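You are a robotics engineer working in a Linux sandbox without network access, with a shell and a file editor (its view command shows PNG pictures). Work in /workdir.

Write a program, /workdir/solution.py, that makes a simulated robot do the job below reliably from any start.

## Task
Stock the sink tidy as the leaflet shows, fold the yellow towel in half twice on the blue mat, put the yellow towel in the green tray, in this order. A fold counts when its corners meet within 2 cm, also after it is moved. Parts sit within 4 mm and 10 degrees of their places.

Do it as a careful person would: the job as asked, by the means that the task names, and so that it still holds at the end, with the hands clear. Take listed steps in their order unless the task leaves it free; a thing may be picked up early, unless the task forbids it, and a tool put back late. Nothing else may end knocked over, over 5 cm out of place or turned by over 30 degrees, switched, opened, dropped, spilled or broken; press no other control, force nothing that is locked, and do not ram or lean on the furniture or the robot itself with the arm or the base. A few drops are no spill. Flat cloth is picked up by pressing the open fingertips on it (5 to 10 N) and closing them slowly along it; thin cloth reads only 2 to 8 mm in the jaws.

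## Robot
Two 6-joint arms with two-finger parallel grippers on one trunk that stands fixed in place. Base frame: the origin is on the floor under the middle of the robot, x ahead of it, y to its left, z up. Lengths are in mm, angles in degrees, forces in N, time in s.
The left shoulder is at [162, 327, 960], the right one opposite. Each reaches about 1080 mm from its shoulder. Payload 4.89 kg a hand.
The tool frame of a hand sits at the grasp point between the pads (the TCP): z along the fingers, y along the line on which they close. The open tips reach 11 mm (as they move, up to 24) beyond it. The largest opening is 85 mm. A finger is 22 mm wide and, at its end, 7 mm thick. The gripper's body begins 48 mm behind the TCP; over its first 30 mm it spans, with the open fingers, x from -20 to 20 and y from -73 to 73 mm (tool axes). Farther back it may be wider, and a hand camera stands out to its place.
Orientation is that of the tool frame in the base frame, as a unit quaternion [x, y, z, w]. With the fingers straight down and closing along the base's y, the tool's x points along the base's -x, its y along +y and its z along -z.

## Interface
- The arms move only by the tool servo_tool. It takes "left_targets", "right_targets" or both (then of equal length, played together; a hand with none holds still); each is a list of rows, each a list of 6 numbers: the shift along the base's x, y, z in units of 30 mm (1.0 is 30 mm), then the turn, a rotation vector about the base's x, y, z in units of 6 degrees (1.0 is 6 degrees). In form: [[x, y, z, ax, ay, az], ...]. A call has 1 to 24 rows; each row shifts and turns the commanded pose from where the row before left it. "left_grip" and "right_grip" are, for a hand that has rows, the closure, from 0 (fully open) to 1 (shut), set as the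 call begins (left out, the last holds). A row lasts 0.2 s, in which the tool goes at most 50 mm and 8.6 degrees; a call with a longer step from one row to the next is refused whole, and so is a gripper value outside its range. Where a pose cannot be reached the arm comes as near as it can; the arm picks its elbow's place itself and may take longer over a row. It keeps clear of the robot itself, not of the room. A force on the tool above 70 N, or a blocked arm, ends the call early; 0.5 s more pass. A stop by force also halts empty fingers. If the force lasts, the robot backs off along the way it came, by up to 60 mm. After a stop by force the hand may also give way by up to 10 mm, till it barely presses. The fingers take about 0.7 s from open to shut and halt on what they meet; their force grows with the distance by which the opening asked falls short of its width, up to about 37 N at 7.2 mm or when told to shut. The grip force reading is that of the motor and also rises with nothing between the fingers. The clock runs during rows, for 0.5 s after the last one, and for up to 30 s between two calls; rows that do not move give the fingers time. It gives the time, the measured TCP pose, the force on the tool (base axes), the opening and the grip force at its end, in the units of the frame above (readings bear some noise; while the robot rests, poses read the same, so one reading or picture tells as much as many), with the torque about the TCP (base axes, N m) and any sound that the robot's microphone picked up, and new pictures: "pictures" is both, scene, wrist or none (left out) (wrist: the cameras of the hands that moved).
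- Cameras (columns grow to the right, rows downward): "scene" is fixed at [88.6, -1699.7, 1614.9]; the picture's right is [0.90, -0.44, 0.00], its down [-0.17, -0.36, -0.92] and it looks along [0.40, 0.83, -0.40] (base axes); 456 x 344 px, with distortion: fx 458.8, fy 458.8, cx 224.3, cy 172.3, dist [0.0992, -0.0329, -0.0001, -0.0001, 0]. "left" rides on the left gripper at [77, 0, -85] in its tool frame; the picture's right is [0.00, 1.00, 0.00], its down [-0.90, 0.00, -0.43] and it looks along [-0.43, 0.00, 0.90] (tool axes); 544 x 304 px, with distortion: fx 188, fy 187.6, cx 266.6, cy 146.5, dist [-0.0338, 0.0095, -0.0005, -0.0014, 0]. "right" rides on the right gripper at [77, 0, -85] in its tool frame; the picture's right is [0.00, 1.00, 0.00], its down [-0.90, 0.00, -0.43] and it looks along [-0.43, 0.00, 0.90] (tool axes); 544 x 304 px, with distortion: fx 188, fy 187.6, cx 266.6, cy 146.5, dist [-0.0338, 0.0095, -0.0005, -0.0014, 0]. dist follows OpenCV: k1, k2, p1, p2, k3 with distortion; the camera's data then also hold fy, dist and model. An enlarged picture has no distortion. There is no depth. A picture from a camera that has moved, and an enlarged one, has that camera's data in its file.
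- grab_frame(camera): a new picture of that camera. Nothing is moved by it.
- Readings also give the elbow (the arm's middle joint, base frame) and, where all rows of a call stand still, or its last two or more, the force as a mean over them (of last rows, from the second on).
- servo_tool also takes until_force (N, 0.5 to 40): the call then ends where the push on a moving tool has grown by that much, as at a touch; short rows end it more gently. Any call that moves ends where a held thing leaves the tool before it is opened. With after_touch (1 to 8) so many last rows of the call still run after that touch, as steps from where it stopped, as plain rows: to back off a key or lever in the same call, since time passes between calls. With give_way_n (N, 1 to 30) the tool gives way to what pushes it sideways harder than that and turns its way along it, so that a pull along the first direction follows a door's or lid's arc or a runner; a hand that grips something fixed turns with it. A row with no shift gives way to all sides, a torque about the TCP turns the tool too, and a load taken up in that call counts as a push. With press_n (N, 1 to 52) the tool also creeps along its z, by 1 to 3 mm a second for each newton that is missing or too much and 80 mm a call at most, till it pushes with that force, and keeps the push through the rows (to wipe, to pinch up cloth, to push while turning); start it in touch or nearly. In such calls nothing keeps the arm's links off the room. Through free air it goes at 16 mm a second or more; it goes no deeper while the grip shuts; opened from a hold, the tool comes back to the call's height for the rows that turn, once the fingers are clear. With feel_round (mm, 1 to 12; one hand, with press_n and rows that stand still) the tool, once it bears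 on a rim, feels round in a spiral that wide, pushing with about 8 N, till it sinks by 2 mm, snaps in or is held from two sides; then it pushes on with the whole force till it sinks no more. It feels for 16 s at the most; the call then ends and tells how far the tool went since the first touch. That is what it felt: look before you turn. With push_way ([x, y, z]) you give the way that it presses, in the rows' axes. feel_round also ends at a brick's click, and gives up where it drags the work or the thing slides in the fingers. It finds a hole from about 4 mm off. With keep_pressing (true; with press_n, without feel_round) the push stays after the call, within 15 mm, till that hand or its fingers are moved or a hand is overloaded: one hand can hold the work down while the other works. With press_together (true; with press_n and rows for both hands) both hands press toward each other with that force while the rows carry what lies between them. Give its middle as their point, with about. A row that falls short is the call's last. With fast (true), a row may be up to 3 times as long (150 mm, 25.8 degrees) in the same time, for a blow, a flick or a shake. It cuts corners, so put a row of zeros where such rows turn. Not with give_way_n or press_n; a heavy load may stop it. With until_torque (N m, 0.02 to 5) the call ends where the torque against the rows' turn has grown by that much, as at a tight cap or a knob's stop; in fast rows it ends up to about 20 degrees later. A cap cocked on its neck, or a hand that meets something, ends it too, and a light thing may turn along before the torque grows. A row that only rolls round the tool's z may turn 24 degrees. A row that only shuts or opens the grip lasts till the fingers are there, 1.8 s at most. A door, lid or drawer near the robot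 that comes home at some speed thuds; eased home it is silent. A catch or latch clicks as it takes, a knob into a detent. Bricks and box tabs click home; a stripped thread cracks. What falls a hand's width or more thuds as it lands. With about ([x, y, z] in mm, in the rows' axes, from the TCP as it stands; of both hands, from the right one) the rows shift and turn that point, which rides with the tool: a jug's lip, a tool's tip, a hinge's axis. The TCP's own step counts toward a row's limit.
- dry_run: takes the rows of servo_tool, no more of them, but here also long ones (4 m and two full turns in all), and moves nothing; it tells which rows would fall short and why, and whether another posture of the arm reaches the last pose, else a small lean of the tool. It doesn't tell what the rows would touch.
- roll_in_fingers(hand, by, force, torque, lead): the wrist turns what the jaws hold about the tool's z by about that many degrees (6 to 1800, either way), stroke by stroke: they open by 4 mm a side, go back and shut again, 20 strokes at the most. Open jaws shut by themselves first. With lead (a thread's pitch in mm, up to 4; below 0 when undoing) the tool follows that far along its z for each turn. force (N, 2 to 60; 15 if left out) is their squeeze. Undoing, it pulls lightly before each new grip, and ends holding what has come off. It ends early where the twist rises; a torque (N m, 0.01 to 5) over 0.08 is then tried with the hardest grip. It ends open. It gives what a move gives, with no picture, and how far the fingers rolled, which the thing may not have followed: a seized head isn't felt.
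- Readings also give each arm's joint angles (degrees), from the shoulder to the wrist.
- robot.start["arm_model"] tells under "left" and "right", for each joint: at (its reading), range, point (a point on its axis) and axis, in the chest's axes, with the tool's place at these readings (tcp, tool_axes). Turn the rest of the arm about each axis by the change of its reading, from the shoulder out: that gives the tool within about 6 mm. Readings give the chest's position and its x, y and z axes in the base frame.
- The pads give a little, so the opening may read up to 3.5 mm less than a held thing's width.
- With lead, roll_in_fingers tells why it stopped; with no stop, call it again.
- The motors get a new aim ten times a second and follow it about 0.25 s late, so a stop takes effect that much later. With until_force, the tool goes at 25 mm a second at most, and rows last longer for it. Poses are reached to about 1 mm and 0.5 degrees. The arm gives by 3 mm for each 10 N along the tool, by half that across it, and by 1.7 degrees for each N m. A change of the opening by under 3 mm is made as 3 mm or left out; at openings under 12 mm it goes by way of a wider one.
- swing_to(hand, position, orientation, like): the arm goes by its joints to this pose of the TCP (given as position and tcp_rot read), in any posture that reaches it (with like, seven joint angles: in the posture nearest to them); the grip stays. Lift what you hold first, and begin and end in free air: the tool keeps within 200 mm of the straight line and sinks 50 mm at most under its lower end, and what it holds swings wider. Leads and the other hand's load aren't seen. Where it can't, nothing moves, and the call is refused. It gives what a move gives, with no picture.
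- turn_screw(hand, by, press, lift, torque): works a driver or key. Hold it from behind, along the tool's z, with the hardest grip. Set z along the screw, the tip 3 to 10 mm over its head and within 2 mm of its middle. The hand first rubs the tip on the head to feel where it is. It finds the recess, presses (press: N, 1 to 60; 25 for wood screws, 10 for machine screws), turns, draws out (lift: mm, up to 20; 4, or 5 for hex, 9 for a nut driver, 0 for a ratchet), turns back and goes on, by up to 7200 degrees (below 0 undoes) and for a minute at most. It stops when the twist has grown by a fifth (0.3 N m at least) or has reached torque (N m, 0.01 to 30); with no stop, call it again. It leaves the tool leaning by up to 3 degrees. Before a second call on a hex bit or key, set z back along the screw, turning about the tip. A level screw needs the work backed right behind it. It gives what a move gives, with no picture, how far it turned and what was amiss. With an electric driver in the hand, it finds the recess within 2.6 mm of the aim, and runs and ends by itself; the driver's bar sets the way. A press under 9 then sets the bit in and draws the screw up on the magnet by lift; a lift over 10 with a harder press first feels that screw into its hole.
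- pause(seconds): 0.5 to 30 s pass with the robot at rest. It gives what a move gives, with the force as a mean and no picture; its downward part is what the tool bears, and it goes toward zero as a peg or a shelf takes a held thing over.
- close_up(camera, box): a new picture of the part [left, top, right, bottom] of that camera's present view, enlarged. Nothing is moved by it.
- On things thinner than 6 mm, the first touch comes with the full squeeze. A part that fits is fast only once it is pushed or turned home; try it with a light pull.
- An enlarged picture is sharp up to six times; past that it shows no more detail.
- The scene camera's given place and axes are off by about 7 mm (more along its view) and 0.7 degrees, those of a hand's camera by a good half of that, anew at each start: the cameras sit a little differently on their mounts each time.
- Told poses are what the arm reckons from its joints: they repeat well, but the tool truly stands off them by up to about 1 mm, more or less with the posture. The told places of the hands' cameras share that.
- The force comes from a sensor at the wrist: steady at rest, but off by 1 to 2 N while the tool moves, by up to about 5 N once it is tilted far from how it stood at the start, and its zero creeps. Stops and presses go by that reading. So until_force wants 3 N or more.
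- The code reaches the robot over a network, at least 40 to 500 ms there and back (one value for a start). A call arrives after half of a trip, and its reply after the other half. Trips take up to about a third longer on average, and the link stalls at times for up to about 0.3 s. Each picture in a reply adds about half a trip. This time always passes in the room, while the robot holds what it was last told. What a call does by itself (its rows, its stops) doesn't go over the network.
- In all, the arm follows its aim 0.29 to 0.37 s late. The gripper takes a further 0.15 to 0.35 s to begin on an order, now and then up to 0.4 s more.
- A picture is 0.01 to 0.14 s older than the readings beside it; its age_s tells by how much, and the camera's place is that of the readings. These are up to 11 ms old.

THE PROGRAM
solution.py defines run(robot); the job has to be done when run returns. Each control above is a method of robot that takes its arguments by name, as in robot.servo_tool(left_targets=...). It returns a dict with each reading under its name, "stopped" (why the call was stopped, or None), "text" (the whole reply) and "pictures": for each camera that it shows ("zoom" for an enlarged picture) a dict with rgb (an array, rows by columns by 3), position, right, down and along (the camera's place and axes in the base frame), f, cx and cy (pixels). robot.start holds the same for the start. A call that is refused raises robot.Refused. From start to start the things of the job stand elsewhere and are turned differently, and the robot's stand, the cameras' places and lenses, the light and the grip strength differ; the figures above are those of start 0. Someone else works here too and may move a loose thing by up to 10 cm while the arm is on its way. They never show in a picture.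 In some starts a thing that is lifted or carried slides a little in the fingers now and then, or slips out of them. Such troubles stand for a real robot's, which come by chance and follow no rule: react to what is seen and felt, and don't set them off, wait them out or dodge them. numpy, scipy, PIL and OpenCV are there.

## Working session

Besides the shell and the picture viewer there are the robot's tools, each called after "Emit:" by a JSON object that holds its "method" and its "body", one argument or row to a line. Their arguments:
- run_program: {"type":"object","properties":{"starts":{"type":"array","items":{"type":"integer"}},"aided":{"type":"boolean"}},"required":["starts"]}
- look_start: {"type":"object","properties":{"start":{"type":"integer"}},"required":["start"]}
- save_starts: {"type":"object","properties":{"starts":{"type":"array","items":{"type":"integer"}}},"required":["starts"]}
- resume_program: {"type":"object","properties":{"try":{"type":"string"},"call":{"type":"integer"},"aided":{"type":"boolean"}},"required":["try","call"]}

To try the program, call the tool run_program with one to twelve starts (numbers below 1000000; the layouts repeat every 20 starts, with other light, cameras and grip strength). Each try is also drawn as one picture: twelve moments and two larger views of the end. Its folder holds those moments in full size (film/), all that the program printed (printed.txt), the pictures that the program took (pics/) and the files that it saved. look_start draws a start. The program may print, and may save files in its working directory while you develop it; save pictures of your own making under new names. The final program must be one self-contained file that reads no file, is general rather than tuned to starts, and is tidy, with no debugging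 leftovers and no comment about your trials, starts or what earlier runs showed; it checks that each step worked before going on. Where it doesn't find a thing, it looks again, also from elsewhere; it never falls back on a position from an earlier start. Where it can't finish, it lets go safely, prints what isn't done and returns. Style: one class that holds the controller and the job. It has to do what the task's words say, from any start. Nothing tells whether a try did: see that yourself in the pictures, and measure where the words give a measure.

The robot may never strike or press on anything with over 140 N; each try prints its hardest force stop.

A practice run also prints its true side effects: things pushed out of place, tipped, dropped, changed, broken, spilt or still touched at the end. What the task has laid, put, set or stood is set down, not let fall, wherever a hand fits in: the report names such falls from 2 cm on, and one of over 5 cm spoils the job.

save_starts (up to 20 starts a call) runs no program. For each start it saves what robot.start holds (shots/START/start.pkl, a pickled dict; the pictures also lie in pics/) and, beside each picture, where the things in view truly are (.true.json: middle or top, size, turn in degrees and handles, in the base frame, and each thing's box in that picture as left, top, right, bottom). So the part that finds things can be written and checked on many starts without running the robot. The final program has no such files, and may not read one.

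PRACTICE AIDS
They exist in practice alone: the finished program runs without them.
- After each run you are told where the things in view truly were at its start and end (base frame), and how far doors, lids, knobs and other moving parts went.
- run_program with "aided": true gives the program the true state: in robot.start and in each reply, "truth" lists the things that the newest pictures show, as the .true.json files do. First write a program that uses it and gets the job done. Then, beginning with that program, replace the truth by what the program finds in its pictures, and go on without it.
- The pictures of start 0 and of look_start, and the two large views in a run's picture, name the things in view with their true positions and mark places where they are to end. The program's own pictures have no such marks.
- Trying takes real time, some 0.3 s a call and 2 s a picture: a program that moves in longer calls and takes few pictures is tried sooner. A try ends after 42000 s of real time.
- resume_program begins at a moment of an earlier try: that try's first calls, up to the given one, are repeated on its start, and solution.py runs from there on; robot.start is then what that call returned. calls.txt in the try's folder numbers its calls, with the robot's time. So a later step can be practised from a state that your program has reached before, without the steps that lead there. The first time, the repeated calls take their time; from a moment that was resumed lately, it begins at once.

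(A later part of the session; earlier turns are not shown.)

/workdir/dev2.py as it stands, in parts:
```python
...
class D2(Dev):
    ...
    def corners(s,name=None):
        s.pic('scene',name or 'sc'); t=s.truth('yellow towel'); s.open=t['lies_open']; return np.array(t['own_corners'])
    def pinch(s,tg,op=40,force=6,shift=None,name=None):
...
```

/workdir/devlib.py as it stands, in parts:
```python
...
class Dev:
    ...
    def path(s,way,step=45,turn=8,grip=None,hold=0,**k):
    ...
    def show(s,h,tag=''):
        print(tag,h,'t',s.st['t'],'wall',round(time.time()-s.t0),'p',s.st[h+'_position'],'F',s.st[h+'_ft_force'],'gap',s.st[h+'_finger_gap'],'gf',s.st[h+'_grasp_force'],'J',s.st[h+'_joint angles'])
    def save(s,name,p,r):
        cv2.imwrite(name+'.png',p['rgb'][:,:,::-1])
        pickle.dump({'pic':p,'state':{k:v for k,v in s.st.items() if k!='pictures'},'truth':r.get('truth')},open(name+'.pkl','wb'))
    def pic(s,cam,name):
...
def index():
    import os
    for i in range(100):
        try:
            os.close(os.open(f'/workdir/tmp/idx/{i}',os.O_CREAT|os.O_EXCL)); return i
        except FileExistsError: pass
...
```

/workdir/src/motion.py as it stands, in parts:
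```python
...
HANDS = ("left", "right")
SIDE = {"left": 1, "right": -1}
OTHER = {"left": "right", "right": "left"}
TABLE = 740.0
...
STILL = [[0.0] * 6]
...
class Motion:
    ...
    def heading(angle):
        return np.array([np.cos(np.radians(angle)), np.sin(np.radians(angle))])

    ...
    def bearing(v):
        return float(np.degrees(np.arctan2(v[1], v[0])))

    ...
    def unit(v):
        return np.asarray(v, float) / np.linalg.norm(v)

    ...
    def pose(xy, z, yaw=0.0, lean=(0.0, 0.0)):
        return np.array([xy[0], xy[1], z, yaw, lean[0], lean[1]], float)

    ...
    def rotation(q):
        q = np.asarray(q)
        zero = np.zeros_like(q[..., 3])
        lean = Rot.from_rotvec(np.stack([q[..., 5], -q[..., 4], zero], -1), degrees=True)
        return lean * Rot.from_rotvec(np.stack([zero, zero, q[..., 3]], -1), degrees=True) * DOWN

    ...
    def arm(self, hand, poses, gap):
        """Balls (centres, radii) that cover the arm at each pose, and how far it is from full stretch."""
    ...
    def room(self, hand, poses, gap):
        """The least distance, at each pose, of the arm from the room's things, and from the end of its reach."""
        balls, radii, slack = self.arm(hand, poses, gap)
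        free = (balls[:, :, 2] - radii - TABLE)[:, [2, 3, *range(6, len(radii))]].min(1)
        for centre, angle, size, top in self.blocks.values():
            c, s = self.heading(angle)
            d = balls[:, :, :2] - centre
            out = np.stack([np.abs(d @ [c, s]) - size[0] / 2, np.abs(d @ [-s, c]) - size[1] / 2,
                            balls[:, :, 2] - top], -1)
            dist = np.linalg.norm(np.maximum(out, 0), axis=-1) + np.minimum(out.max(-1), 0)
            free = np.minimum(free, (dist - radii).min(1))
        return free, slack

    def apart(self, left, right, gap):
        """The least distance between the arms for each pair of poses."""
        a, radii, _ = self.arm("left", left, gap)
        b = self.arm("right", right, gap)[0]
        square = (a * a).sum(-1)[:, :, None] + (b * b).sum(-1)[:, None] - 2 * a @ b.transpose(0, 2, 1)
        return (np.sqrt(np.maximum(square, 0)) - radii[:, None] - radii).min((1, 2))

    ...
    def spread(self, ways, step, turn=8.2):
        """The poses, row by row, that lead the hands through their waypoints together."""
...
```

```bash
cd /workdir && python3 - <<'E'
import sys; sys.path[:0]=['src']
from motion import *
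import pickle,re
d=Motion(); d.blocks={}
out=pickle.load(open('runs/014_start0/dry.pkl','rb'))+pickle.load(open('runs/014_start1/dry.pkl','rb'))
hit=[];ok=[]
for Q,t in out:
    for h in HANDS:
        o=np.repeat(Q[OTHER[h]][:1],23,0); ap=d.apart(*((Q[h][1:],o) if h=='left' else (o,Q[h][1:])),40)
        m=re.search(h+r' hand would fall short: rows? (\d+)',t)
        if m and 'other arm' in t: i=int(m.group(1))-1; hit.append(round(ap[i]))
        else: ok.append(round(ap.min()))
print(sorted(hit)); print(sorted(ok)[:30])
E
```

```text
[88, 116, 139, 142, 157, 173, 177, 182, 202, 208, 213, 223, 240, 242, 264, 272, 289, 293, 302, 307, 313, 324, 345, 396]
[49, 54, 61, 79, 93, 110, 113, 121, 122, 123, 124, 127, 128, 130, 133, 133, 138, 139, 142, 145, 148, 148, 148, 148, 148, 150, 153, 155, 156, 156]
```

```bash
cd /workdir && cat >> src/motion.py <<'E'

    def fit(self, wishes, gap=0.0):
        """For {hand: (pose, way to lean)}: the poses with the least added lean that are in reach and clear."""
        amounts = np.arange(-36.0, 64, 4)
        options, costs = {}, {}
        for hand in HANDS:
            if hand not in wishes:
                options[hand], costs[hand] = self.where(hand)[None], np.zeros(1)
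                continue
            q, way = wishes[hand]
            if way is None:
                way = self.unit(q[:2] - [60, 420 * SIDE[hand]])
            poses = q + np.outer(amounts, [0, 0, 0, 0, *way])
            free, slack = self.room(hand, poses, gap)
            cost = np.abs(amounts) + 4 * np.maximum(0, 22 - slack) + 4 * np.maximum(0, 14 - free)
            best = np.argsort(cost)[:12]
            options[hand], costs[hand] = poses[best], cost[best]
        i, j = np.indices((len(costs["left"]), len(costs["right"]))).reshape(2, -1)
        apart = self.apart(options["left"][i], options["right"][j], gap)
        k = np.argmin(costs["left"][i] + costs["right"][j] + 4 * np.maximum(0, 20 - apart))
        chosen = {"left": options["left"][i[k]], "right": options["right"][j[k]]}
        return {hand: chosen[hand] for hand in wishes}

    def follow(self, wishes, **options):
        """Moves through a list of wishes as fit takes them."""
        steps = [self.fit(wish, options.get("gap") or 0.0) for wish in wishes]
        return self.move({hand: [step[hand] for step in steps] for hand in steps[0]}, **options)
E
cat > src/towel.py <<'E'
from motion import *

WIDTH, LENGTH = 290.0, 392.0
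AHEAD, LEFT = np.array([1.0, 0.0]), np.array([0.0, 1.0])


class Towel:
    def jaw_yaw(self, inward, near):
        """The yaw nearest to `near` at which the jaws close along `inward`."""
        return (self.bearing(inward) - near) % 180 - 90 + near

    def rest(self, hand):
        """Takes an empty hand out of the way."""
        now = self.where(hand)
        spot = self.pose((self.spot[0] - 90, self.spot[1] + 330 * SIDE[hand]), 1060, -60 * SIDE[hand])
        self.follow([{hand: (np.r_[now[:2], max(now[2], 900), now[3:]], None)}, {hand: (spot, None)}])

    def pinch_poses(self, grips, opening, roll):
        wishes = {}
        for hand, (edge, inward, yaw, pitch) in grips.items():
            middle = edge + inward * (opening / 2 - self.outside)
            ahead = self.heading(yaw)
            wishes[hand] = (self.pose(middle, TABLE + 4, yaw, inward * roll + ahead * pitch), ahead)
        poses = self.fit(wishes, opening)
        for hand, q in poses.items():
            ahead = wishes[hand][1]
            pitch = np.radians(q[4:] @ ahead)
            q[:3] += np.r_[ahead * 8 * np.clip(pitch * 5, -1, 1), 11 * abs(np.sin(pitch))]
        return poses

    def pinch(self, grips, opening=36.0, roll=2.5, force=7):
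        """Pinches up cloth for {hand: (point on its edge, inward direction, yaw, pitch)}: the outer finger pushes
        the edge up against the inner one, which stays where it is. Returns the hands that hold nothing."""
        poses = self.pinch_poses(grips, opening, roll)
        lift = lambda dz: {hand: [q + [0, 0, dz, 0, 0, 0]] for hand, q in poses.items()}
        self.move({hand: lift(60)[hand] + lift(22)[hand] for hand in poses}, gap=opening, rest=1)
        self.move(lift(0), step=10)
        self.servo(press_n=force, **{hand + "_targets": STILL * 3 for hand in grips})
        count = int(opening / 4)
        order = {hand + "_grip": 1 for hand in grips}
        for hand, (_, inward, _, _) in grips.items():
            order[hand + "_targets"] = [[*(inward * opening / 2 / 30 / count), 0, 0, 0, 0]] * count
        self.servo(press_n=force, **order)
        if min(self.state[hand + "_grasp_force"] for hand in grips) < 15:
            self.move({hand: [self.where(hand) + [0, 0, 4, 0, 0, 0]] for hand in grips}, gap=0, rest=3)
        return [hand for hand in grips if self.state[hand + "_finger_gap"] < 0.4]

    def let_go(self, wipes):
        """Opens each hand a little, strokes the pinched cloth out along its wipe and lifts."""
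        self.servo(**{hand + "_targets": STILL for hand in wipes}, **{hand + "_grip": 1 - 20 / 85 for hand in wipes})
        ways = {}
        for hand, wipe in wipes.items():
            q = self.where(hand) + [*wipe, 0, 0, 0, 0]
            ways[hand] = [q, q + [0, 0, 25, 0, 0, 0], q + [0, 0, 70, 0, 0, 0]]
        self.move(ways, step=16)

    def both(self, x, height, half, yaws, y=None, lean=0.0):
        y = self.spot[1] if y is None else y
        return {hand: (self.pose((x, y + half * SIDE[hand]), TABLE + height, yaws[hand], (lean, 0)), AHEAD) for hand in HANDS}

    def stretch(self, x, height, start, end, yaws):
        """Lifts the towel between the hands and parts them till it is taut. Returns half the distance."""
        now = {hand: (self.where(hand) + [0, 0, 60, 0, 0, 0], None) for hand in HANDS}
        self.follow([now, self.both(x, height, start / 2, yaws)], step=40, rest=2)
        ways = {hand: [self.where(hand) + [0, SIDE[hand] * (end - start) / 2, 0, 0, 0, 0]] for hand in HANDS}
        self.move(ways, step=4, until_force=4)
        return (self.where("left")[1] - self.where("right")[1]) / 2

    def lay_tail(self, half, yaws):
        """Draws the hanging towel forward so that its lower half lies flat from the work spot on."""
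        x = self.spot[0] - 18
        self.follow([self.both(x, 420, half, yaws)], rest=2)
        self.follow([self.both(x + dx, height, half, yaws) for dx, height in ((10, 390), (110, 325), (225, 200))],
                    step=25, rest=1)
E
cat > dev3.py <<'E'
import sys; sys.path[:0]=['/workdir','/workdir/src']
from motion import *
from towel import *
import pickle,cv2,time
from devlib import index
I=lambda a: np.round(a).astype(int).tolist()
LAY=pickle.load(open('/workdir/tmp/layouts.pkl','rb'))
def rect(c,yaw,s):
    R=Rot.from_euler('z',yaw,degrees=True).as_matrix()[:2,:2]
    return np.array([c[:2]+R@[i*s[0]/2,j*s[1]/2] for i,j in ((-1,-1),(1,-1),(1,1),(-1,1))])
class Aided(Motion,Towel):
    outside=5
    def __init__(s,robot,n=None):
        s.robot=robot; s.state=dict(robot.start); s.k=0; s.log=open('log.txt','w')
        if n is None:
            T={t['name']:t for t in robot.start['truth']}
            n=min(range(20),key=lambda n:sum(np.linalg.norm(np.array(T[k].get('centre',T[k].get('top')))-v.get('centre',v.get('top'))) for k,v in LAY[n].items() if k in T and k!='yellow towel'))
        s.n=n; L=s.L=LAY[n]; s.short=n in(3,6,18); t=L['white sink tidy']; ax=s.heading(t['yaw']+90); c=np.array(t['centre'][:2]); side=-s.heading(t['yaw'])
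        g=L['linen tray']; s.tray=(np.array(g['top'][:2]),g['yaw']); b=np.array(L['small dish soap bottle']['centre'][:2])
        s.blocks={'tray':(c+side*50,t['yaw'],(190,330),752),'tidy':(c+side*40,t['yaw'],(150,290),808),'bottle':(b-side*46,t['yaw'],(140,50),874),'green':(s.tray[0],g['yaw'],(205,270),768)}
        mc,back=(np.array([715,10.]),LEFT) if s.short else (np.array([860,0.]),AHEAD)
        for i,(v,h) in enumerate(((185,60),(210,120),(240,190),(270,270))): s.blocks[i]=(mc+back*(v+150),s.bearing(back),(300,3000),740+h)
        if s.short: s.spot=np.array([630,0.])
        else:
            br=rect(c+side*50,t['yaw'],(190,330)); gr=rect(s.tray[0],g['yaw'],(205,270))
            def pts(r): P=np.vstack([np.linspace(r[i],r[i-1],30) for i in range(4)]); return P[P[:,0]<850]
            hi,lo=pts(br)[:,1].min(),pts(gr)[:,1].max(); s.spot=np.array([636,max((hi+lo)/2,hi-185)])
    def say(s,*a): print(*a,file=s.log,flush=True)
    def move(s,ways,step=46,gap=None,**k):
        P=s.spread(ways,step); n=len(next(iter(P.values()))); g=gap if gap is not None else 30
        w=[(h[0],I([x.min() for x in s.room(h,P[h],g)])) for h in P]; ap=s.apart(*[P[h] if h in P else np.repeat(s.where(h)[None],n,0) for h in HANDS],g).min()
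        r=Motion.move(s,ways,step,gap,**k); e=[round(np.linalg.norm((s.where(h)-ways[h][-1])[:3])) for h in ways]
        s.say('  mv t',s.state['t'],{h[0]:I(ways[h][-1]) for h in ways},w,'apart',round(ap),'err',e,'gap',[s.state[h+'_finger_gap'] for h in HANDS],r or '')
        if r and 'as much' not in r: print('STOP',s.state['t'],r[:90])
        return r
    def pic(s,cam,name,box=None):
        r=s.robot.grab_frame(camera=cam) if box is None else s.robot.close_up(camera=cam,box=box); p=r['pictures'][cam if box is None else 'zoom']
        s.k+=1; name=f'{s.k:02d}_{name}'
        cv2.imwrite(name+'.png',p['rgb'][:,:,::-1]); pickle.dump({'pic':p,'state':{k:v for k,v in s.state.items() if k not in('pictures','arm_model')},'truth':r.get('truth')},open(name+'.pkl','wb'))
        for t in r.get('truth') or []:
            if t['name']=='yellow towel': s.C=np.array(t['own_corners']); s.open=t['lies_open']; s.say(name,I(s.C),s.open); return s.C
        s.say(name,'towel not in view'); return s.pic('scene',name[3:]) if cam!='scene' else s.C
    def intool(s,h,c):
        q=s.where(h); return I(s.rotation(q).inv().apply(c-q[:3]))
    def over(s,targets,name,height=130):
        now={h:(np.r_[s.where(h)[:2],max(s.where(h)[2],TABLE+height),s.where(h)[3:]],None) for h in targets}
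        s.follow([now,{h:(s.pose(xy,TABLE+height,yaw),s.heading(yaw)) for h,(xy,yaw) in targets.items()}],gap=36,rest=1)
        for h in targets: c=s.pic(h,name+h[0])
        return c
    def grab(s,grips,tag,**k):
        miss=s.pinch(grips,**k); print(tag,[s.state[h+'_finger_gap'] for h in grips],end=' ')
        if miss:
            s.let_go({h:np.zeros(2) for h in miss})
        return miss
    def corner_pair(s):
        x,y=s.spot; c=s.pic('scene','s')
        s.rest('left')
        bis=s.heading(-60 if s.short else -150); yaw=s.jaw_yaw(bis,20)
        s.over({'right':(c[1,:2],yaw)},'heap')
        u=s.heading(-15 if s.short else -105); v=s.heading(-105 if s.short else 165)
        if s.grab({'right':(c[1,:2]+v*12,u,s.jaw_yaw(u,30),0)},'A'): return
        q=s.where('right'); R=lambda dx,dy,h,yaw=q[3]: {'right':(s.pose((x+dx,y+dy),TABLE+h,yaw),None)}
        s.follow([{'right':(q+[0,0,80,0,0,0],None)},{'right':(s.pose((q[:2]+s.spot+[100,0])/2,TABLE+330,q[3]),None)},R(15,-20,505,0)],step=40,rest=4)
        s.pic('scene','hangA')
        s.follow([R(25,-20,470,0),R(120,-25,410,0),R(200,-30,330,0)],step=25)
        for k in range(3):
            c=s.pic('scene','s'); c=s.over({'left':(c[3,:2],90 if 0 else -90)},'trail'); u=s.unit(s.where('right')[:2]-c[3,:2]); print('trail',I(c[3]),end=' ')
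            if not s.grab({'left':(c[3,:2],u,s.jaw_yaw(u,-90),0)},'C',opening=40): break
        else: return
        yaws={'left':-90,'right':90} if s.var%2 else {'left':-175+15,'right':0}
        now={'left':(s.where('left')+[0,40,120,0,0,0],None),'right':(s.where('right')+[-40,-80,0,0,0,0],None)}
        s.follow([now])
        half=s.stretch(x+5,290,400,500,yaws); c=s.pic('scene','diag'); print('diag',round(2*half),I(c[0]),I(c[2]),end=' '); half-=5
        s.follow([s.both(x+dx,h,half,yaws) for dx,h in ((5,260),(15,232),(75,190),(135,125))],step=25)
        s.pic('left','Wl'); s.pic('right','Wr')
        s.follow([{'right':(s.pose((x+150,y-130),TABLE+40,yaws['right']),None)}],step=30); s.let_go({'right':np.zeros(2)})
        for k in range(3):
            c=s.pic('scene','s'); c=s.over({'right':(c[2,:2],90)},'W'); print('W',I(c[2]),I(c[0]),end=' ')
            v=s.unit(s.where('left')[:2]-c[2,:2]); u=np.array([v[1],-v[0]])
            if not s.grab({'right':(c[2,:2]+v*12,u,s.jaw_yaw(u,60),0)},'D'): break
        else: return
        s.follow([{'left':(s.where('left')+[-40,-30,60,0,0,0],None),'right':(s.where('right')+[10,-70,120,0,0,0],None)}])
        return True
    YAWS={'left':-90,'right':90}
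    def hang_lay(s,tag):
        half=s.stretch(s.spot[0]-18,420,240,310,s.YAWS); c=s.pic('scene','hang'); top=np.argsort(-c[:,2])[:2]; top=top[np.argsort(-c[top,1])]
        print('\n'+tag,'taut',round(2*half),s.intool('left',c[top[0]]),s.intool('right',c[top[1]]),end=' '); half-=3
        s.lay_tail(half,s.YAWS); s.pic('left','taill'); c=s.pic('right','tailr'); low=np.array([3-i for i in top])
        print('tail',I(c[low]-np.r_[s.spot,740]),round(np.linalg.norm(c[low[0]]-c[low[1]])),end=' ')
        s.top,s.low,s.half=top,low,half; return c[low,:2]
    def regrasp(s):
        s.follow([s.both(s.spot[0]+250,30,s.half,s.YAWS)],step=30); s.let_go({h:np.zeros(2) for h in HANDS})
        hs=list(HANDS); c=s.C
        for k in range(3):
            c=s.over({h:(c[s.low[HANDS.index(h)],:2],s.YAWS[h]) for h in hs},'rg'); T=dict(zip(HANDS,c[s.low,:2])); e=s.unit(T['left']-T['right']); n=np.array([e[1],-e[0]])
            hs=s.grab({h:(T[h]-e*SIDE[h]*13,n,s.jaw_yaw(n,s.YAWS[h]),0) for h in hs},'rg')
            if not hs: return True
    def fold1(s,T,back=30,lean=20,H=9,wipe=30):
        e=s.unit(T[0]-T[1]); n=np.array([e[1],-e[0]]); m=T.mean(0)
        f=lambda dx,z,l:{h:(s.pose(m+e*s.half*SIDE[h]+n*(dx+back),TABLE+z,s.YAWS[h]+s.bearing(n),n*l),n) for h in HANDS}
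        s.follow([f(165,185,5),f(90,110,lean),f(18,35,lean),f(0,H,lean)],step=22)
        c=s.pic('scene','down'); print('\ndown',I(c[s.top]-c[s.low]),end=' ')
        s.let_go({h:-n*wipe for h in HANDS})
        c=s.over({h:(T[i],s.YAWS[h]) for i,h in enumerate(HANDS)},'f1'); print('FOLD1',I(c[s.top]-c[s.low]),s.open,end=' ')
        s.rest('left'); s.follow([{'right':(s.pose(m+n*120,TABLE+240,0,(-12,0)),AHEAD)}],gap=85,rest=1); return s.pic('right','fold1')
    def fold2(s,roll=4,opening=40,wipe=32,back=33,H=12):
        c=s.C; a,b=c[s.low[0],:2],c[s.low[1],:2]; e=s.unit(a-b); n=np.array([e[1],-e[0]]); W=np.linalg.norm(a-b); yaw=s.bearing(n)
        off=(c[s.top[1],:2]-b); b2=b+n*max(0,off@n)+e*min(0,off@e); depth=190+(c[s.top,:2]-c[s.low,:2]).mean(0)@n/2
        G={'left':(b2+n*13,e,yaw,24),'right':(b+n*(depth-18),e,yaw,0)}
        P=s.pinch_poses(G,opening,roll); s.move({'right':[P['right']+[0,0,100,0,0,0]]},gap=opening); s.move({h:[P[h]+[0,0,100,0,0,0]] for h in HANDS},gap=opening,rest=1)
        s.pic('left','p2l'); s.pic('right','p2r'); print()
        if s.grab(G,'F2',opening=opening,roll=roll,force=8): return
        q={h:s.where(h) for h in HANDS}; D=(a-q['left'][:2])@e-back
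        f=lambda d,z,l:{h:(q[h]+[*(e*d),z,0,*(-e*l)],n) for h in HANDS}
        s.follow([f(8,30,4)],step=15); c=s.pic('scene','up2'); print('bottom',s.intool('left',c[s.low[1]]),'top',s.intool('left',c[s.top[1]]),end=' ')
        s.follow([f(D/2,D/2-8,8),f(D-18,35,14),f(D,H-2,14)],step=22)
        s.let_go({h:e*wipe for h in HANDS}); s.rest('left')
        s.follow([{'right':(s.pose(a-e*70+n*120,TABLE+200,0,(-12,0)),AHEAD)}],gap=85,rest=1); c=s.pic('right','fold2')
        s.e,s.nn=e,n; return s.spreadof('FOLD2')
    def spreadof(s,tag):
        c=s.C; sp=round(max(np.linalg.norm(u-v) for u in c for v in c)); print(tag,I(c[[s.top[0],s.top[1],s.low[1]]]-c[s.low[0]]),'spread',sp,s.open,'t',s.state['t'],end=' '); return sp
    def carry(s,roll=5):
        e,n=s.e,s.nn; k=s.C[:,:2].mean(0); g=k-e*146+n*95; yaw=s.bearing(n); print()
        s.over({'right':(g,yaw)},'p3')
        if s.grab({'right':(g,e,yaw,0)},'carry',opening=48,roll=roll,force=9): return
        c,ty=s.tray; d=s.heading(ty) ; q=s.where('right'); end=c+d*42; y2=ty+90
        if s.short: d=-e; end=q[:2]+[40,-100]; y2=0; c=end-d*42
        W=lambda p,z,yw:{'right':(s.pose(p,TABLE+z,yw),None)}
        s.follow([W(q[:2]-e*10,45,yaw),W(c-d*130,50,(yaw+y2)/2),W(c-d*60,50,y2),W(end-d*15,35,y2),W(end,16,y2)],step=18)
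        s.let_go({'right':d*30}); s.follow([{'right':(s.pose(c+[25,0],TABLE+220,0,(-12,0)),AHEAD)}],gap=85,rest=1); s.pic('right','end'); s.spreadof('END')
E
cat > solution.py <<'E'
import sys; sys.path.insert(0,'/workdir')
from dev3 import *
def run(robot):
    d=Aided(robot); d.var=index(); print('var',d.var,'spot',I(d.spot))
    if not d.corner_pair(): return
    T=d.hang_lay('H1')
    if not d.regrasp(): return
    T=d.hang_lay('H2')
    c=d.fold1(T,lean=[20,8][d.var//2%2])
    if np.abs(c[d.top]-c[d.low]).max()>35: return
    sp=d.fold2()
    if sp is None or sp>60: return
    d.carry()
E
cat > tmp/fake.py <<'E'
# kinematic dry check of dev3 paths with a fake robot
import sys; sys.path.insert(0,'/workdir')
from dev3 import *
import os; os.chdir('/workdir/tmp')
class R: start={}
class F(Aided):
    def where(s,h): return s.Q[h].copy()
    def servo(s,**k): return {'stopped':None}
    def move(s,ways,step=46,gap=None,until_force=None,**k):
        if until_force: ways={h:[s.Q[h]+(w[0]-s.Q[h])*.5] for h,w in ways.items()}
        P=s.spread(ways,step); n=len(next(iter(P.values()))); g=gap if gap is not None else 30
        w=[(h[0],I([x.min() for x in s.room(h,P[h],g)])) for h in P]; ap=s.apart(*[P[h] if h in P else np.repeat(s.where(h)[None],n,0) for h in HANDS],g).min()
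        if min(min(x[1]) for x in w)<3 or ap<5: s.bad.append((s.stage,{h[0]:I(ways[h][-1]) for h in ways},w,round(ap)))
        for h in ways: s.Q[h]=np.array(ways[h][-1])
    def pic(s,cam,name,box=None):
        s.stage=name if name!='s' else s.stage; x,y=s.spot; C=s.C
        if name=='hangA': C[3]=[x+20,y-20,741]
        if name=='diag': C[2]=[x+20,y+70,741]
        if name=='hang': C[:]=[[x,y-145,741],[x,y+145,741],[x,y+145,1100],[x,y-145,1100]]
        if name=='down': C[:,2]=741
        return C
    def grab(s,g,tag,**k): s.pinch(g,**k); return []
import io,contextlib
for n in map(int,sys.argv[1:]):
  for var in (0,1):
    d=F(R,n); d.var=var; d.bad=[]; d.stage='0'; d.open=0; d.C=np.array(LAY[n]['yellow towel']['own_corners']); d.Q={h:d.pose((550,300*SIDE[h]),1060) for h in HANDS}
    d.state={h+k:v for h in HANDS for k,v in (('_finger_gap',2),('_grasp_force',30))}; d.state['t']=0
    with contextlib.redirect_stdout(io.StringIO()):
        d.corner_pair(); d.hang_lay(''); d.regrasp(); T=d.hang_lay(''); d.fold1(T); d.fold2(); d.C[:,:2]=T[0]; d.carry()
    print(n,var,I(d.spot))
    for b in d.bad:
        if var==0 or b[0] in('traill','diag','Wr'): print('    ',*b)
E
time python3 tmp/fake.py 16 15 3
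```

```text
16 0 [636, -236]
     p3r {'r': [817, -572, 756, 3, 0, 0]} [('r', [-5, 154])] 276
     p3r {'r': [819, -602, 826, 3, 0, 0]} [('r', [-5, 135])] 413
16 1 [636, -236]
15 0 [636, 1]
     0 {'r': [948, 5, 870, -60, 8, -14]} [('r', [89, -70])] 324
     heapr {'r': [941, -7, 770, -15, 23, -9]} [('r', [77, -70])] 324
     p2r {'l': [657, -129, 748, 0, 24, 4], 'r': [808, -129, 744, 0, 0, 4]} [('l', [54, 176]), ('r', [-4, 129])] 53
     p2r {'l': [657, -121, 778, 0, 24, 0], 'r': [808, -121, 774, 0, 0, 0]} [('l', [54, 176]), ('r', [-4, 118])] 53
     up2 {'l': [657, 113, 758, 0, 24, -10], 'r': [808, 113, 754, 0, 12, -10]} [('l', [22, 194]), ('r', [-3, 23])] 21
     up2 {'l': [657, 145, 828, 0, 24, -10], 'r': [808, 145, 824, 0, 12, -10]} [('l', [8, 368]), ('r', [-17, -5])] 23
     up2 {'r': [756, 76, 940, 0, 0, 0]} [('r', [14, -5])] 166
     p3r {'r': [865, -342, 756, -24, 0, 0]} [('r', [-5, 35])] 307
     p3r {'r': [853, -370, 826, -24, 0, 0]} [('r', [-5, 117])] 453
15 1 [636, 1]
3 0 [630, 0]
     0 {'l': [540, 330, 1060, -60, 0, 0]} [('l', [-59, 285])] 435
     hangA {'l': [650, -20, 870, -90, 0, -24]} [('l', [-65, 236])] 93
     traill {'l': [665, -29, 770, -93, 1, -24]} [('l', [-65, 235])] 93
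     traill {'l': [665, -29, 748, -93, 1, -24]} [('l', [-65, 239])] 134
     traill {'l': [665, 11, 868, -93, 1, -24], 'r': [790, -110, 1070, 0, 11, 5]} [('l', [-65, 240]), ('r', [164, 36])] 147
     traill {'l': [635, 200, 1030, -160, 0, 0], 'r': [635, -200, 1030, 0, 0, 0]} [('l', [-63, 70]), ('r', [164, 67])] 167
     traill {'l': [635, 225, 1030, -160, 0, 0], 'r': [635, -225, 1030, 0, 0, 0]} [('l', [-59, 63]), ('r', [164, 214])] 288
     diag {'l': [765, 220, 865, -160, 0, 0], 'r': [765, -220, 865, 0, 0, 0]} [('l', [-59, 61]), ('r', [164, 173])] 328
     Wr {'l': [725, 190, 925, -160, 0, 0], 'r': [678, 2, 864, 53, 2, -2]} [('l', [-59, 61]), ('r', [57, 148])] 93
     Wr {'l': [612, 120, 1160, -90, 0, 0], 'r': [612, -120, 1160, 90, 0, 0]} [('l', [-63, 69]), ('r', [164, 123])] 103
     Wr {'l': [612, 138, 1160, -90, 0, 0], 'r': [612, -138, 1160, 90, 0, 0]} [('l', [-63, 123]), ('r', [164, 123])] 152
     hang {'l': [612, 134, 1160, -90, 0, 0], 'r': [612, -134, 1160, 90, 0, 0]} [('l', [-63, 128]), ('r', [164, 128])] 181
     hang {'l': [837, 134, 940, -90, 0, 0], 'r': [837, -134, 940, 90, 0, 0]} [('l', [-63, 59]), ('r', [164, 59])] 181
     tailr {'l': [880, 134, 770, -90, 0, 0], 'r': [880, -134, 770, 90, 0, 0]} [('l', [-60, 55]), ('r', [64, 55])] 181
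     tailr {'l': [880, 134, 840, -90, 0, 0], 'r': [880, -134, 840, 90, 0, 0]} [('l', [-60, 45]), ('r', [64, 45])] 181
     tailr {'l': [630, 145, 870, -90, 0, 0], 'r': [630, -145, 870, 90, 0, 0]} [('l', [-62, 39]), ('r', [103, 39])] 181
     rgr {'l': [643, 132, 766, -90, 2, 0], 'r': [643, -132, 766, 90, 2, 0]} [('l', [-62, 269]), ('r', [79, 269])] 176
     rgr {'l': [643, 132, 744, -90, 2, 0], 'r': [643, -132, 744, 90, 2, 0]} [('l', [-62, 287]), ('r', [57, 287])] 176
     rgr {'l': [612, 120, 1160, -90, 0, 0], 'r': [612, -120, 1160, 90, 0, 0]} [('l', [-63, 123]), ('r', [57, 123])] 152
     rgr {'l': [612, 138, 1160, -90, 0, 0], 'r': [612, -138, 1160, 90, 0, 0]} [('l', [-63, 123]), ('r', [164, 123])] 152
     hang {'l': [612, 134, 1160, -90, 0, 0], 'r': [612, -134, 1160, 90, 0, 0]} [('l', [-63, 128]), ('r', [164, 128])] 181
     hang {'l': [837, 134, 940, -90, 0, 0], 'r': [837, -134, 940, 90, 0, 0]} [('l', [-63, 59]), ('r', [164, 59])] 181
     tailr {'l': [660, 134, 749, -90, 8, 0], 'r': [660, -134, 749, 90, 20, 0]} [('l', [-63, 59]), ('r', [47, 59])] 181
     down {'l': [630, 134, 819, -90, 8, 0], 'r': [630, -134, 819, 90, 20, 0]} [('l', [-63, 298]), ('r', [47, 303])] 187
     down {'l': [630, 145, 870, -90, 0, 0], 'r': [630, -145, 870, 90, 0, 0]} [('l', [-63, 269]), ('r', [94, 269])] 187
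     f1r {'l': [540, 330, 1060, -60, 0, 0]} [('l', [-62, 259])] 202
     fold1 {'l': [651, -130, 847, 0, 16, 4], 'r': [802, -130, 844, 0, 0, 4]} [('l', [-87, 147]), ('r', [156, 122])] 22
     p2r {'l': [651, -130, 769, 0, 16, 4], 'r': [802, -130, 766, 0, 0, 4]} [('l', [-87, 147]), ('r', [78, 122])] 22
     p2r {'l': [651, -130, 747, 0, 16, 4], 'r': [802, -130, 744, 0, 0, 4]} [('l', [-87, 157]), ('r', [56, 135])] 22
     p2r {'l': [651, -122, 777, 0, 16, 0], 'r': [802, -122, 774, 0, 0, 0]} [('l', [-87, 158]), ('r', [56, 124])] 22
     up2 {'l': [651, 112, 757, 0, 36, -10], 'r': [802, 112, 754, 0, 12, -10]} [('l', [-84, 175]), ('r', [19, 23])] 23
     up2 {'l': [651, 144, 827, 0, 36, -10], 'r': [802, 144, 824, 0, 12, -10]} [('l', [-113, 401]), ('r', [0, 0])] 54
     up2 {'l': [540, 330, 1060, -60, 0, 0]} [('l', [-76, 297])] 23
     up2 {'r': [750, 75, 940, 0, -4, 0]} [('r', [4, 0])] 166
3 1 [630, 0]
     traill {'l': [665, -29, 770, -93, 1, -24]} [('l', [-65, 235])] 93
     traill {'l': [665, -29, 748, -93, 1, -24]} [('l', [-65, 239])] 134
     traill {'l': [665, 11, 868, -93, 1, -24], 'r': [790, -110, 1070, 0, 11, 5]} [('l', [-65, 240]), ('r', [164, 36])] 147
     traill {'l': [635, 200, 1030, -90, 0, 0], 'r': [635, -200, 1030, 90, 0, 0]} [('l', [-63, 214]), ('r', [164, 67])] 166
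     traill {'l': [635, 225, 1030, -90, 0, 0], 'r': [635, -225, 1030, 90, 0, 0]} [('l', [-59, 214]), ('r', [164, 214])] 312
     diag {'l': [765, 220, 865, -90, 0, 0], 'r': [765, -220, 865, 90, 0, 0]} [('l', [-59, 173]), ('r', [164, 173])] 352
     Wr {'l': [725, 190, 925, -90, 0, 0], 'r': [678, 2, 864, 53, 2, -2]} [('l', [-59, 173]), ('r', [57, 148])] 93
     Wr {'l': [612, 120, 1160, -90, 0, 0], 'r': [612, -120, 1160, 90, 0, 0]} [('l', [-63, 123]), ('r', [164, 123])] 105
     Wr {'l': [612, 138, 1160, -90, 0, 0], 'r': [612, -138, 1160, 90, 0, 0]} [('l', [-63, 123]), ('r', [164, 123])] 152
real	0m3.083s
user	0m2.981s
sys	0m0.206s
```

```bash
cd /workdir && python3 - <<'E'
import re
s=open('src/motion.py').read()
s=s.replace("""        balls, radii, slack = self.arm(hand, poses, gap)
        free""","""        balls, radii, slack = self.arm(hand, poses, gap)
        balls, radii = balls[:, :-10], radii[:-10]
        free""")
open('src/motion.py','w').write(s)
s=open('dev3.py').read()
s=s.replace("(s.pose(xy,TABLE+height,yaw),s.heading(yaw))","(s.pose(xy,TABLE+height,yaw),None)")
s=s.replace("(mc+back*(v+150),s.bearing(back),(300,3000),740+h)","(mc+back*(v+150),s.bearing(back),(300,960 if s.short else 2000),740+h)")
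open('dev3.py','w').write(s)
E
python3 tmp/fake.py 3 6 4 14| cut -c1-150; rm -rf tmp/idx/*
```

```text
3 0 [630, 0]
     diag {'l': [765, 220, 865, -160, 0, 0], 'r': [765, -220, 865, 0, 0, 0]} [('l', [-10, 61]), ('r', [180, 173])] 328
     Wr {'l': [725, 190, 925, -160, 0, 0], 'r': [678, 2, 864, 53, 2, -2]} [('l', [-10, 61]), ('r', [57, 148])] 93
     tailr {'l': [880, 134, 770, -90, -4, 0], 'r': [880, -134, 770, 90, 0, 0]} [('l', [-12, 37]), ('r', [64, 55])] 181
     tailr {'l': [880, 134, 840, -90, -4, 0], 'r': [880, -134, 840, 90, 0, 0]} [('l', [-12, 26]), ('r', [64, 45])] 182
     tailr {'l': [660, 134, 749, -90, -16, 0], 'r': [660, -134, 749, 90, 20, 0]} [('l', [-22, 59]), ('r', [47, 59])] 181
     down {'l': [630, 134, 819, -90, -16, 0], 'r': [630, -134, 819, 90, 20, 0]} [('l', [-22, 190]), ('r', [47, 303])] 203
     up2 {'l': [651, 112, 758, 0, 40, -10], 'r': [802, 112, 754, 0, 12, -10]} [('l', [-82, 197]), ('r', [19, 23])] 12
     up2 {'l': [651, 144, 828, 0, 40, -10], 'r': [802, 144, 824, 0, 12, -10]} [('l', [-112, 407]), ('r', [0, 0])] 60
     up2 {'l': [540, 330, 1060, -60, 0, 0]} [('l', [-91, 297])] 13
     up2 {'r': [750, 75, 940, 0, -4, 0]} [('r', [4, 0])] 166
3 1 [630, 0]
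     diag {'l': [765, 220, 865, -90, 0, 0], 'r': [765, -220, 865, 90, 0, 0]} [('l', [-44, 173]), ('r', [180, 173])] 352
     Wr {'l': [725, 190, 925, -90, -8, 3], 'r': [678, 2, 864, 53, 2, -2]} [('l', [-44, 143]), ('r', [57, 148])] 93
6 0 [630, 0]
     diag {'l': [765, 220, 865, -160, 0, 0], 'r': [765, -220, 865, 0, 0, 0]} [('l', [-10, 61]), ('r', [138, 173])] 328
     Wr {'l': [725, 190, 925, -160, 0, 0], 'r': [678, 2, 864, 53, 2, -2]} [('l', [-10, 61]), ('r', [57, 148])] 93
     tailr {'l': [880, 134, 770, -90, -4, 0], 'r': [880, -134, 770, 90, 0, 0]} [('l', [-12, 37]), ('r', [9, 55])] 181
     tailr {'l': [880, 134, 840, -90, -4, 0], 'r': [880, -134, 840, 90, 0, 0]} [('l', [-12, 26]), ('r', [9, 45])] 182
     tailr {'l': [660, 134, 749, -90, -16, 0], 'r': [660, -134, 749, 90, 20, 0]} [('l', [-22, 59]), ('r', [47, 59])] 181
     down {'l': [630, 134, 819, -90, -16, 0], 'r': [630, -134, 819, 90, 20, 0]} [('l', [-22, 190]), ('r', [47, 303])] 203
     up2 {'l': [651, 112, 758, 0, 40, -10], 'r': [802, 112, 754, 0, 12, -10]} [('l', [-82, 197]), ('r', [19, 23])] 12
     up2 {'l': [651, 144, 828, 0, 40, -10], 'r': [802, 144, 824, 0, 12, -10]} [('l', [-112, 407]), ('r', [0, 0])] 60
     up2 {'l': [540, 330, 1060, -60, 0, 0]} [('l', [-91, 297])] 13
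     up2 {'r': [750, 75, 940, 0, -4, 0]} [('r', [4, 0])] 166
6 1 [630, 0]
     diag {'l': [765, 220, 865, -90, 0, 0], 'r': [765, -220, 865, 90, 0, 0]} [('l', [-44, 173]), ('r', [131, 173])] 352
     Wr {'l': [725, 190, 925, -90, -8, 3], 'r': [678, 2, 864, 53, 2, -2]} [('l', [-44, 143]), ('r', [57, 148])] 93
4 0 [636, -179]
     up2 {'l': [657, -35, 828, 0, 24, -10], 'r': [808, -35, 824, 0, 0, -10]} [('l', [15, 261]), ('r', [-6, 52])] 58
     p3r {'r': [854, -564, 756, 0, 0, 0]} [('r', [-5, 118])] 285
     p3r {'r': [854, -594, 826, 0, 0, 0]} [('r', [-5, 103])] 460
4 1 [636, -179]
14 0 [636, -36]
     p3r {'r': [863, -447, 756, 5, 0, 0]} [('r', [-5, 121])] 306
     p3r {'r': [865, -477, 826, 5, 0, 0]} [('r', [-5, 109])] 455
14 1 [636, -36]
```

```bash
cd /workdir && sed -i 's/s.spot=np.array(\[630,0.\])/s.spot=np.array([630,-72.])/' dev3.py && python3 tmp/fake.py 3 | cut -c1-150; rm -rf tmp/idx/*
```

```text
3 0 [630, -72]
     tailr {'l': [660, 62, 749, -90, 16, 0], 'r': [660, -206, 749, 90, 20, 0]} [('l', [0, 33]), ('r', [47, 80])] 181
     down {'l': [630, 62, 819, -90, 16, 0], 'r': [630, -206, 819, 90, 20, 0]} [('l', [0, 291]), ('r', [47, 281])] 182
     up2 {'l': [651, 40, 758, 0, 24, -10], 'r': [802, 40, 754, 0, 0, -10]} [('l', [-19, 142]), ('r', [62, 26])] 51
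     up2 {'l': [651, 72, 828, 0, 24, -10], 'r': [802, 72, 824, 0, 0, -10]} [('l', [-50, 334]), ('r', [56, -1])] 58
     up2 {'l': [540, 258, 1060, -60, 0, 0]} [('l', [-29, 283])] 44
     up2 {'r': [750, 3, 940, 0, -12, 0]} [('r', [68, -1])] 183
3 1 [630, -72]
```

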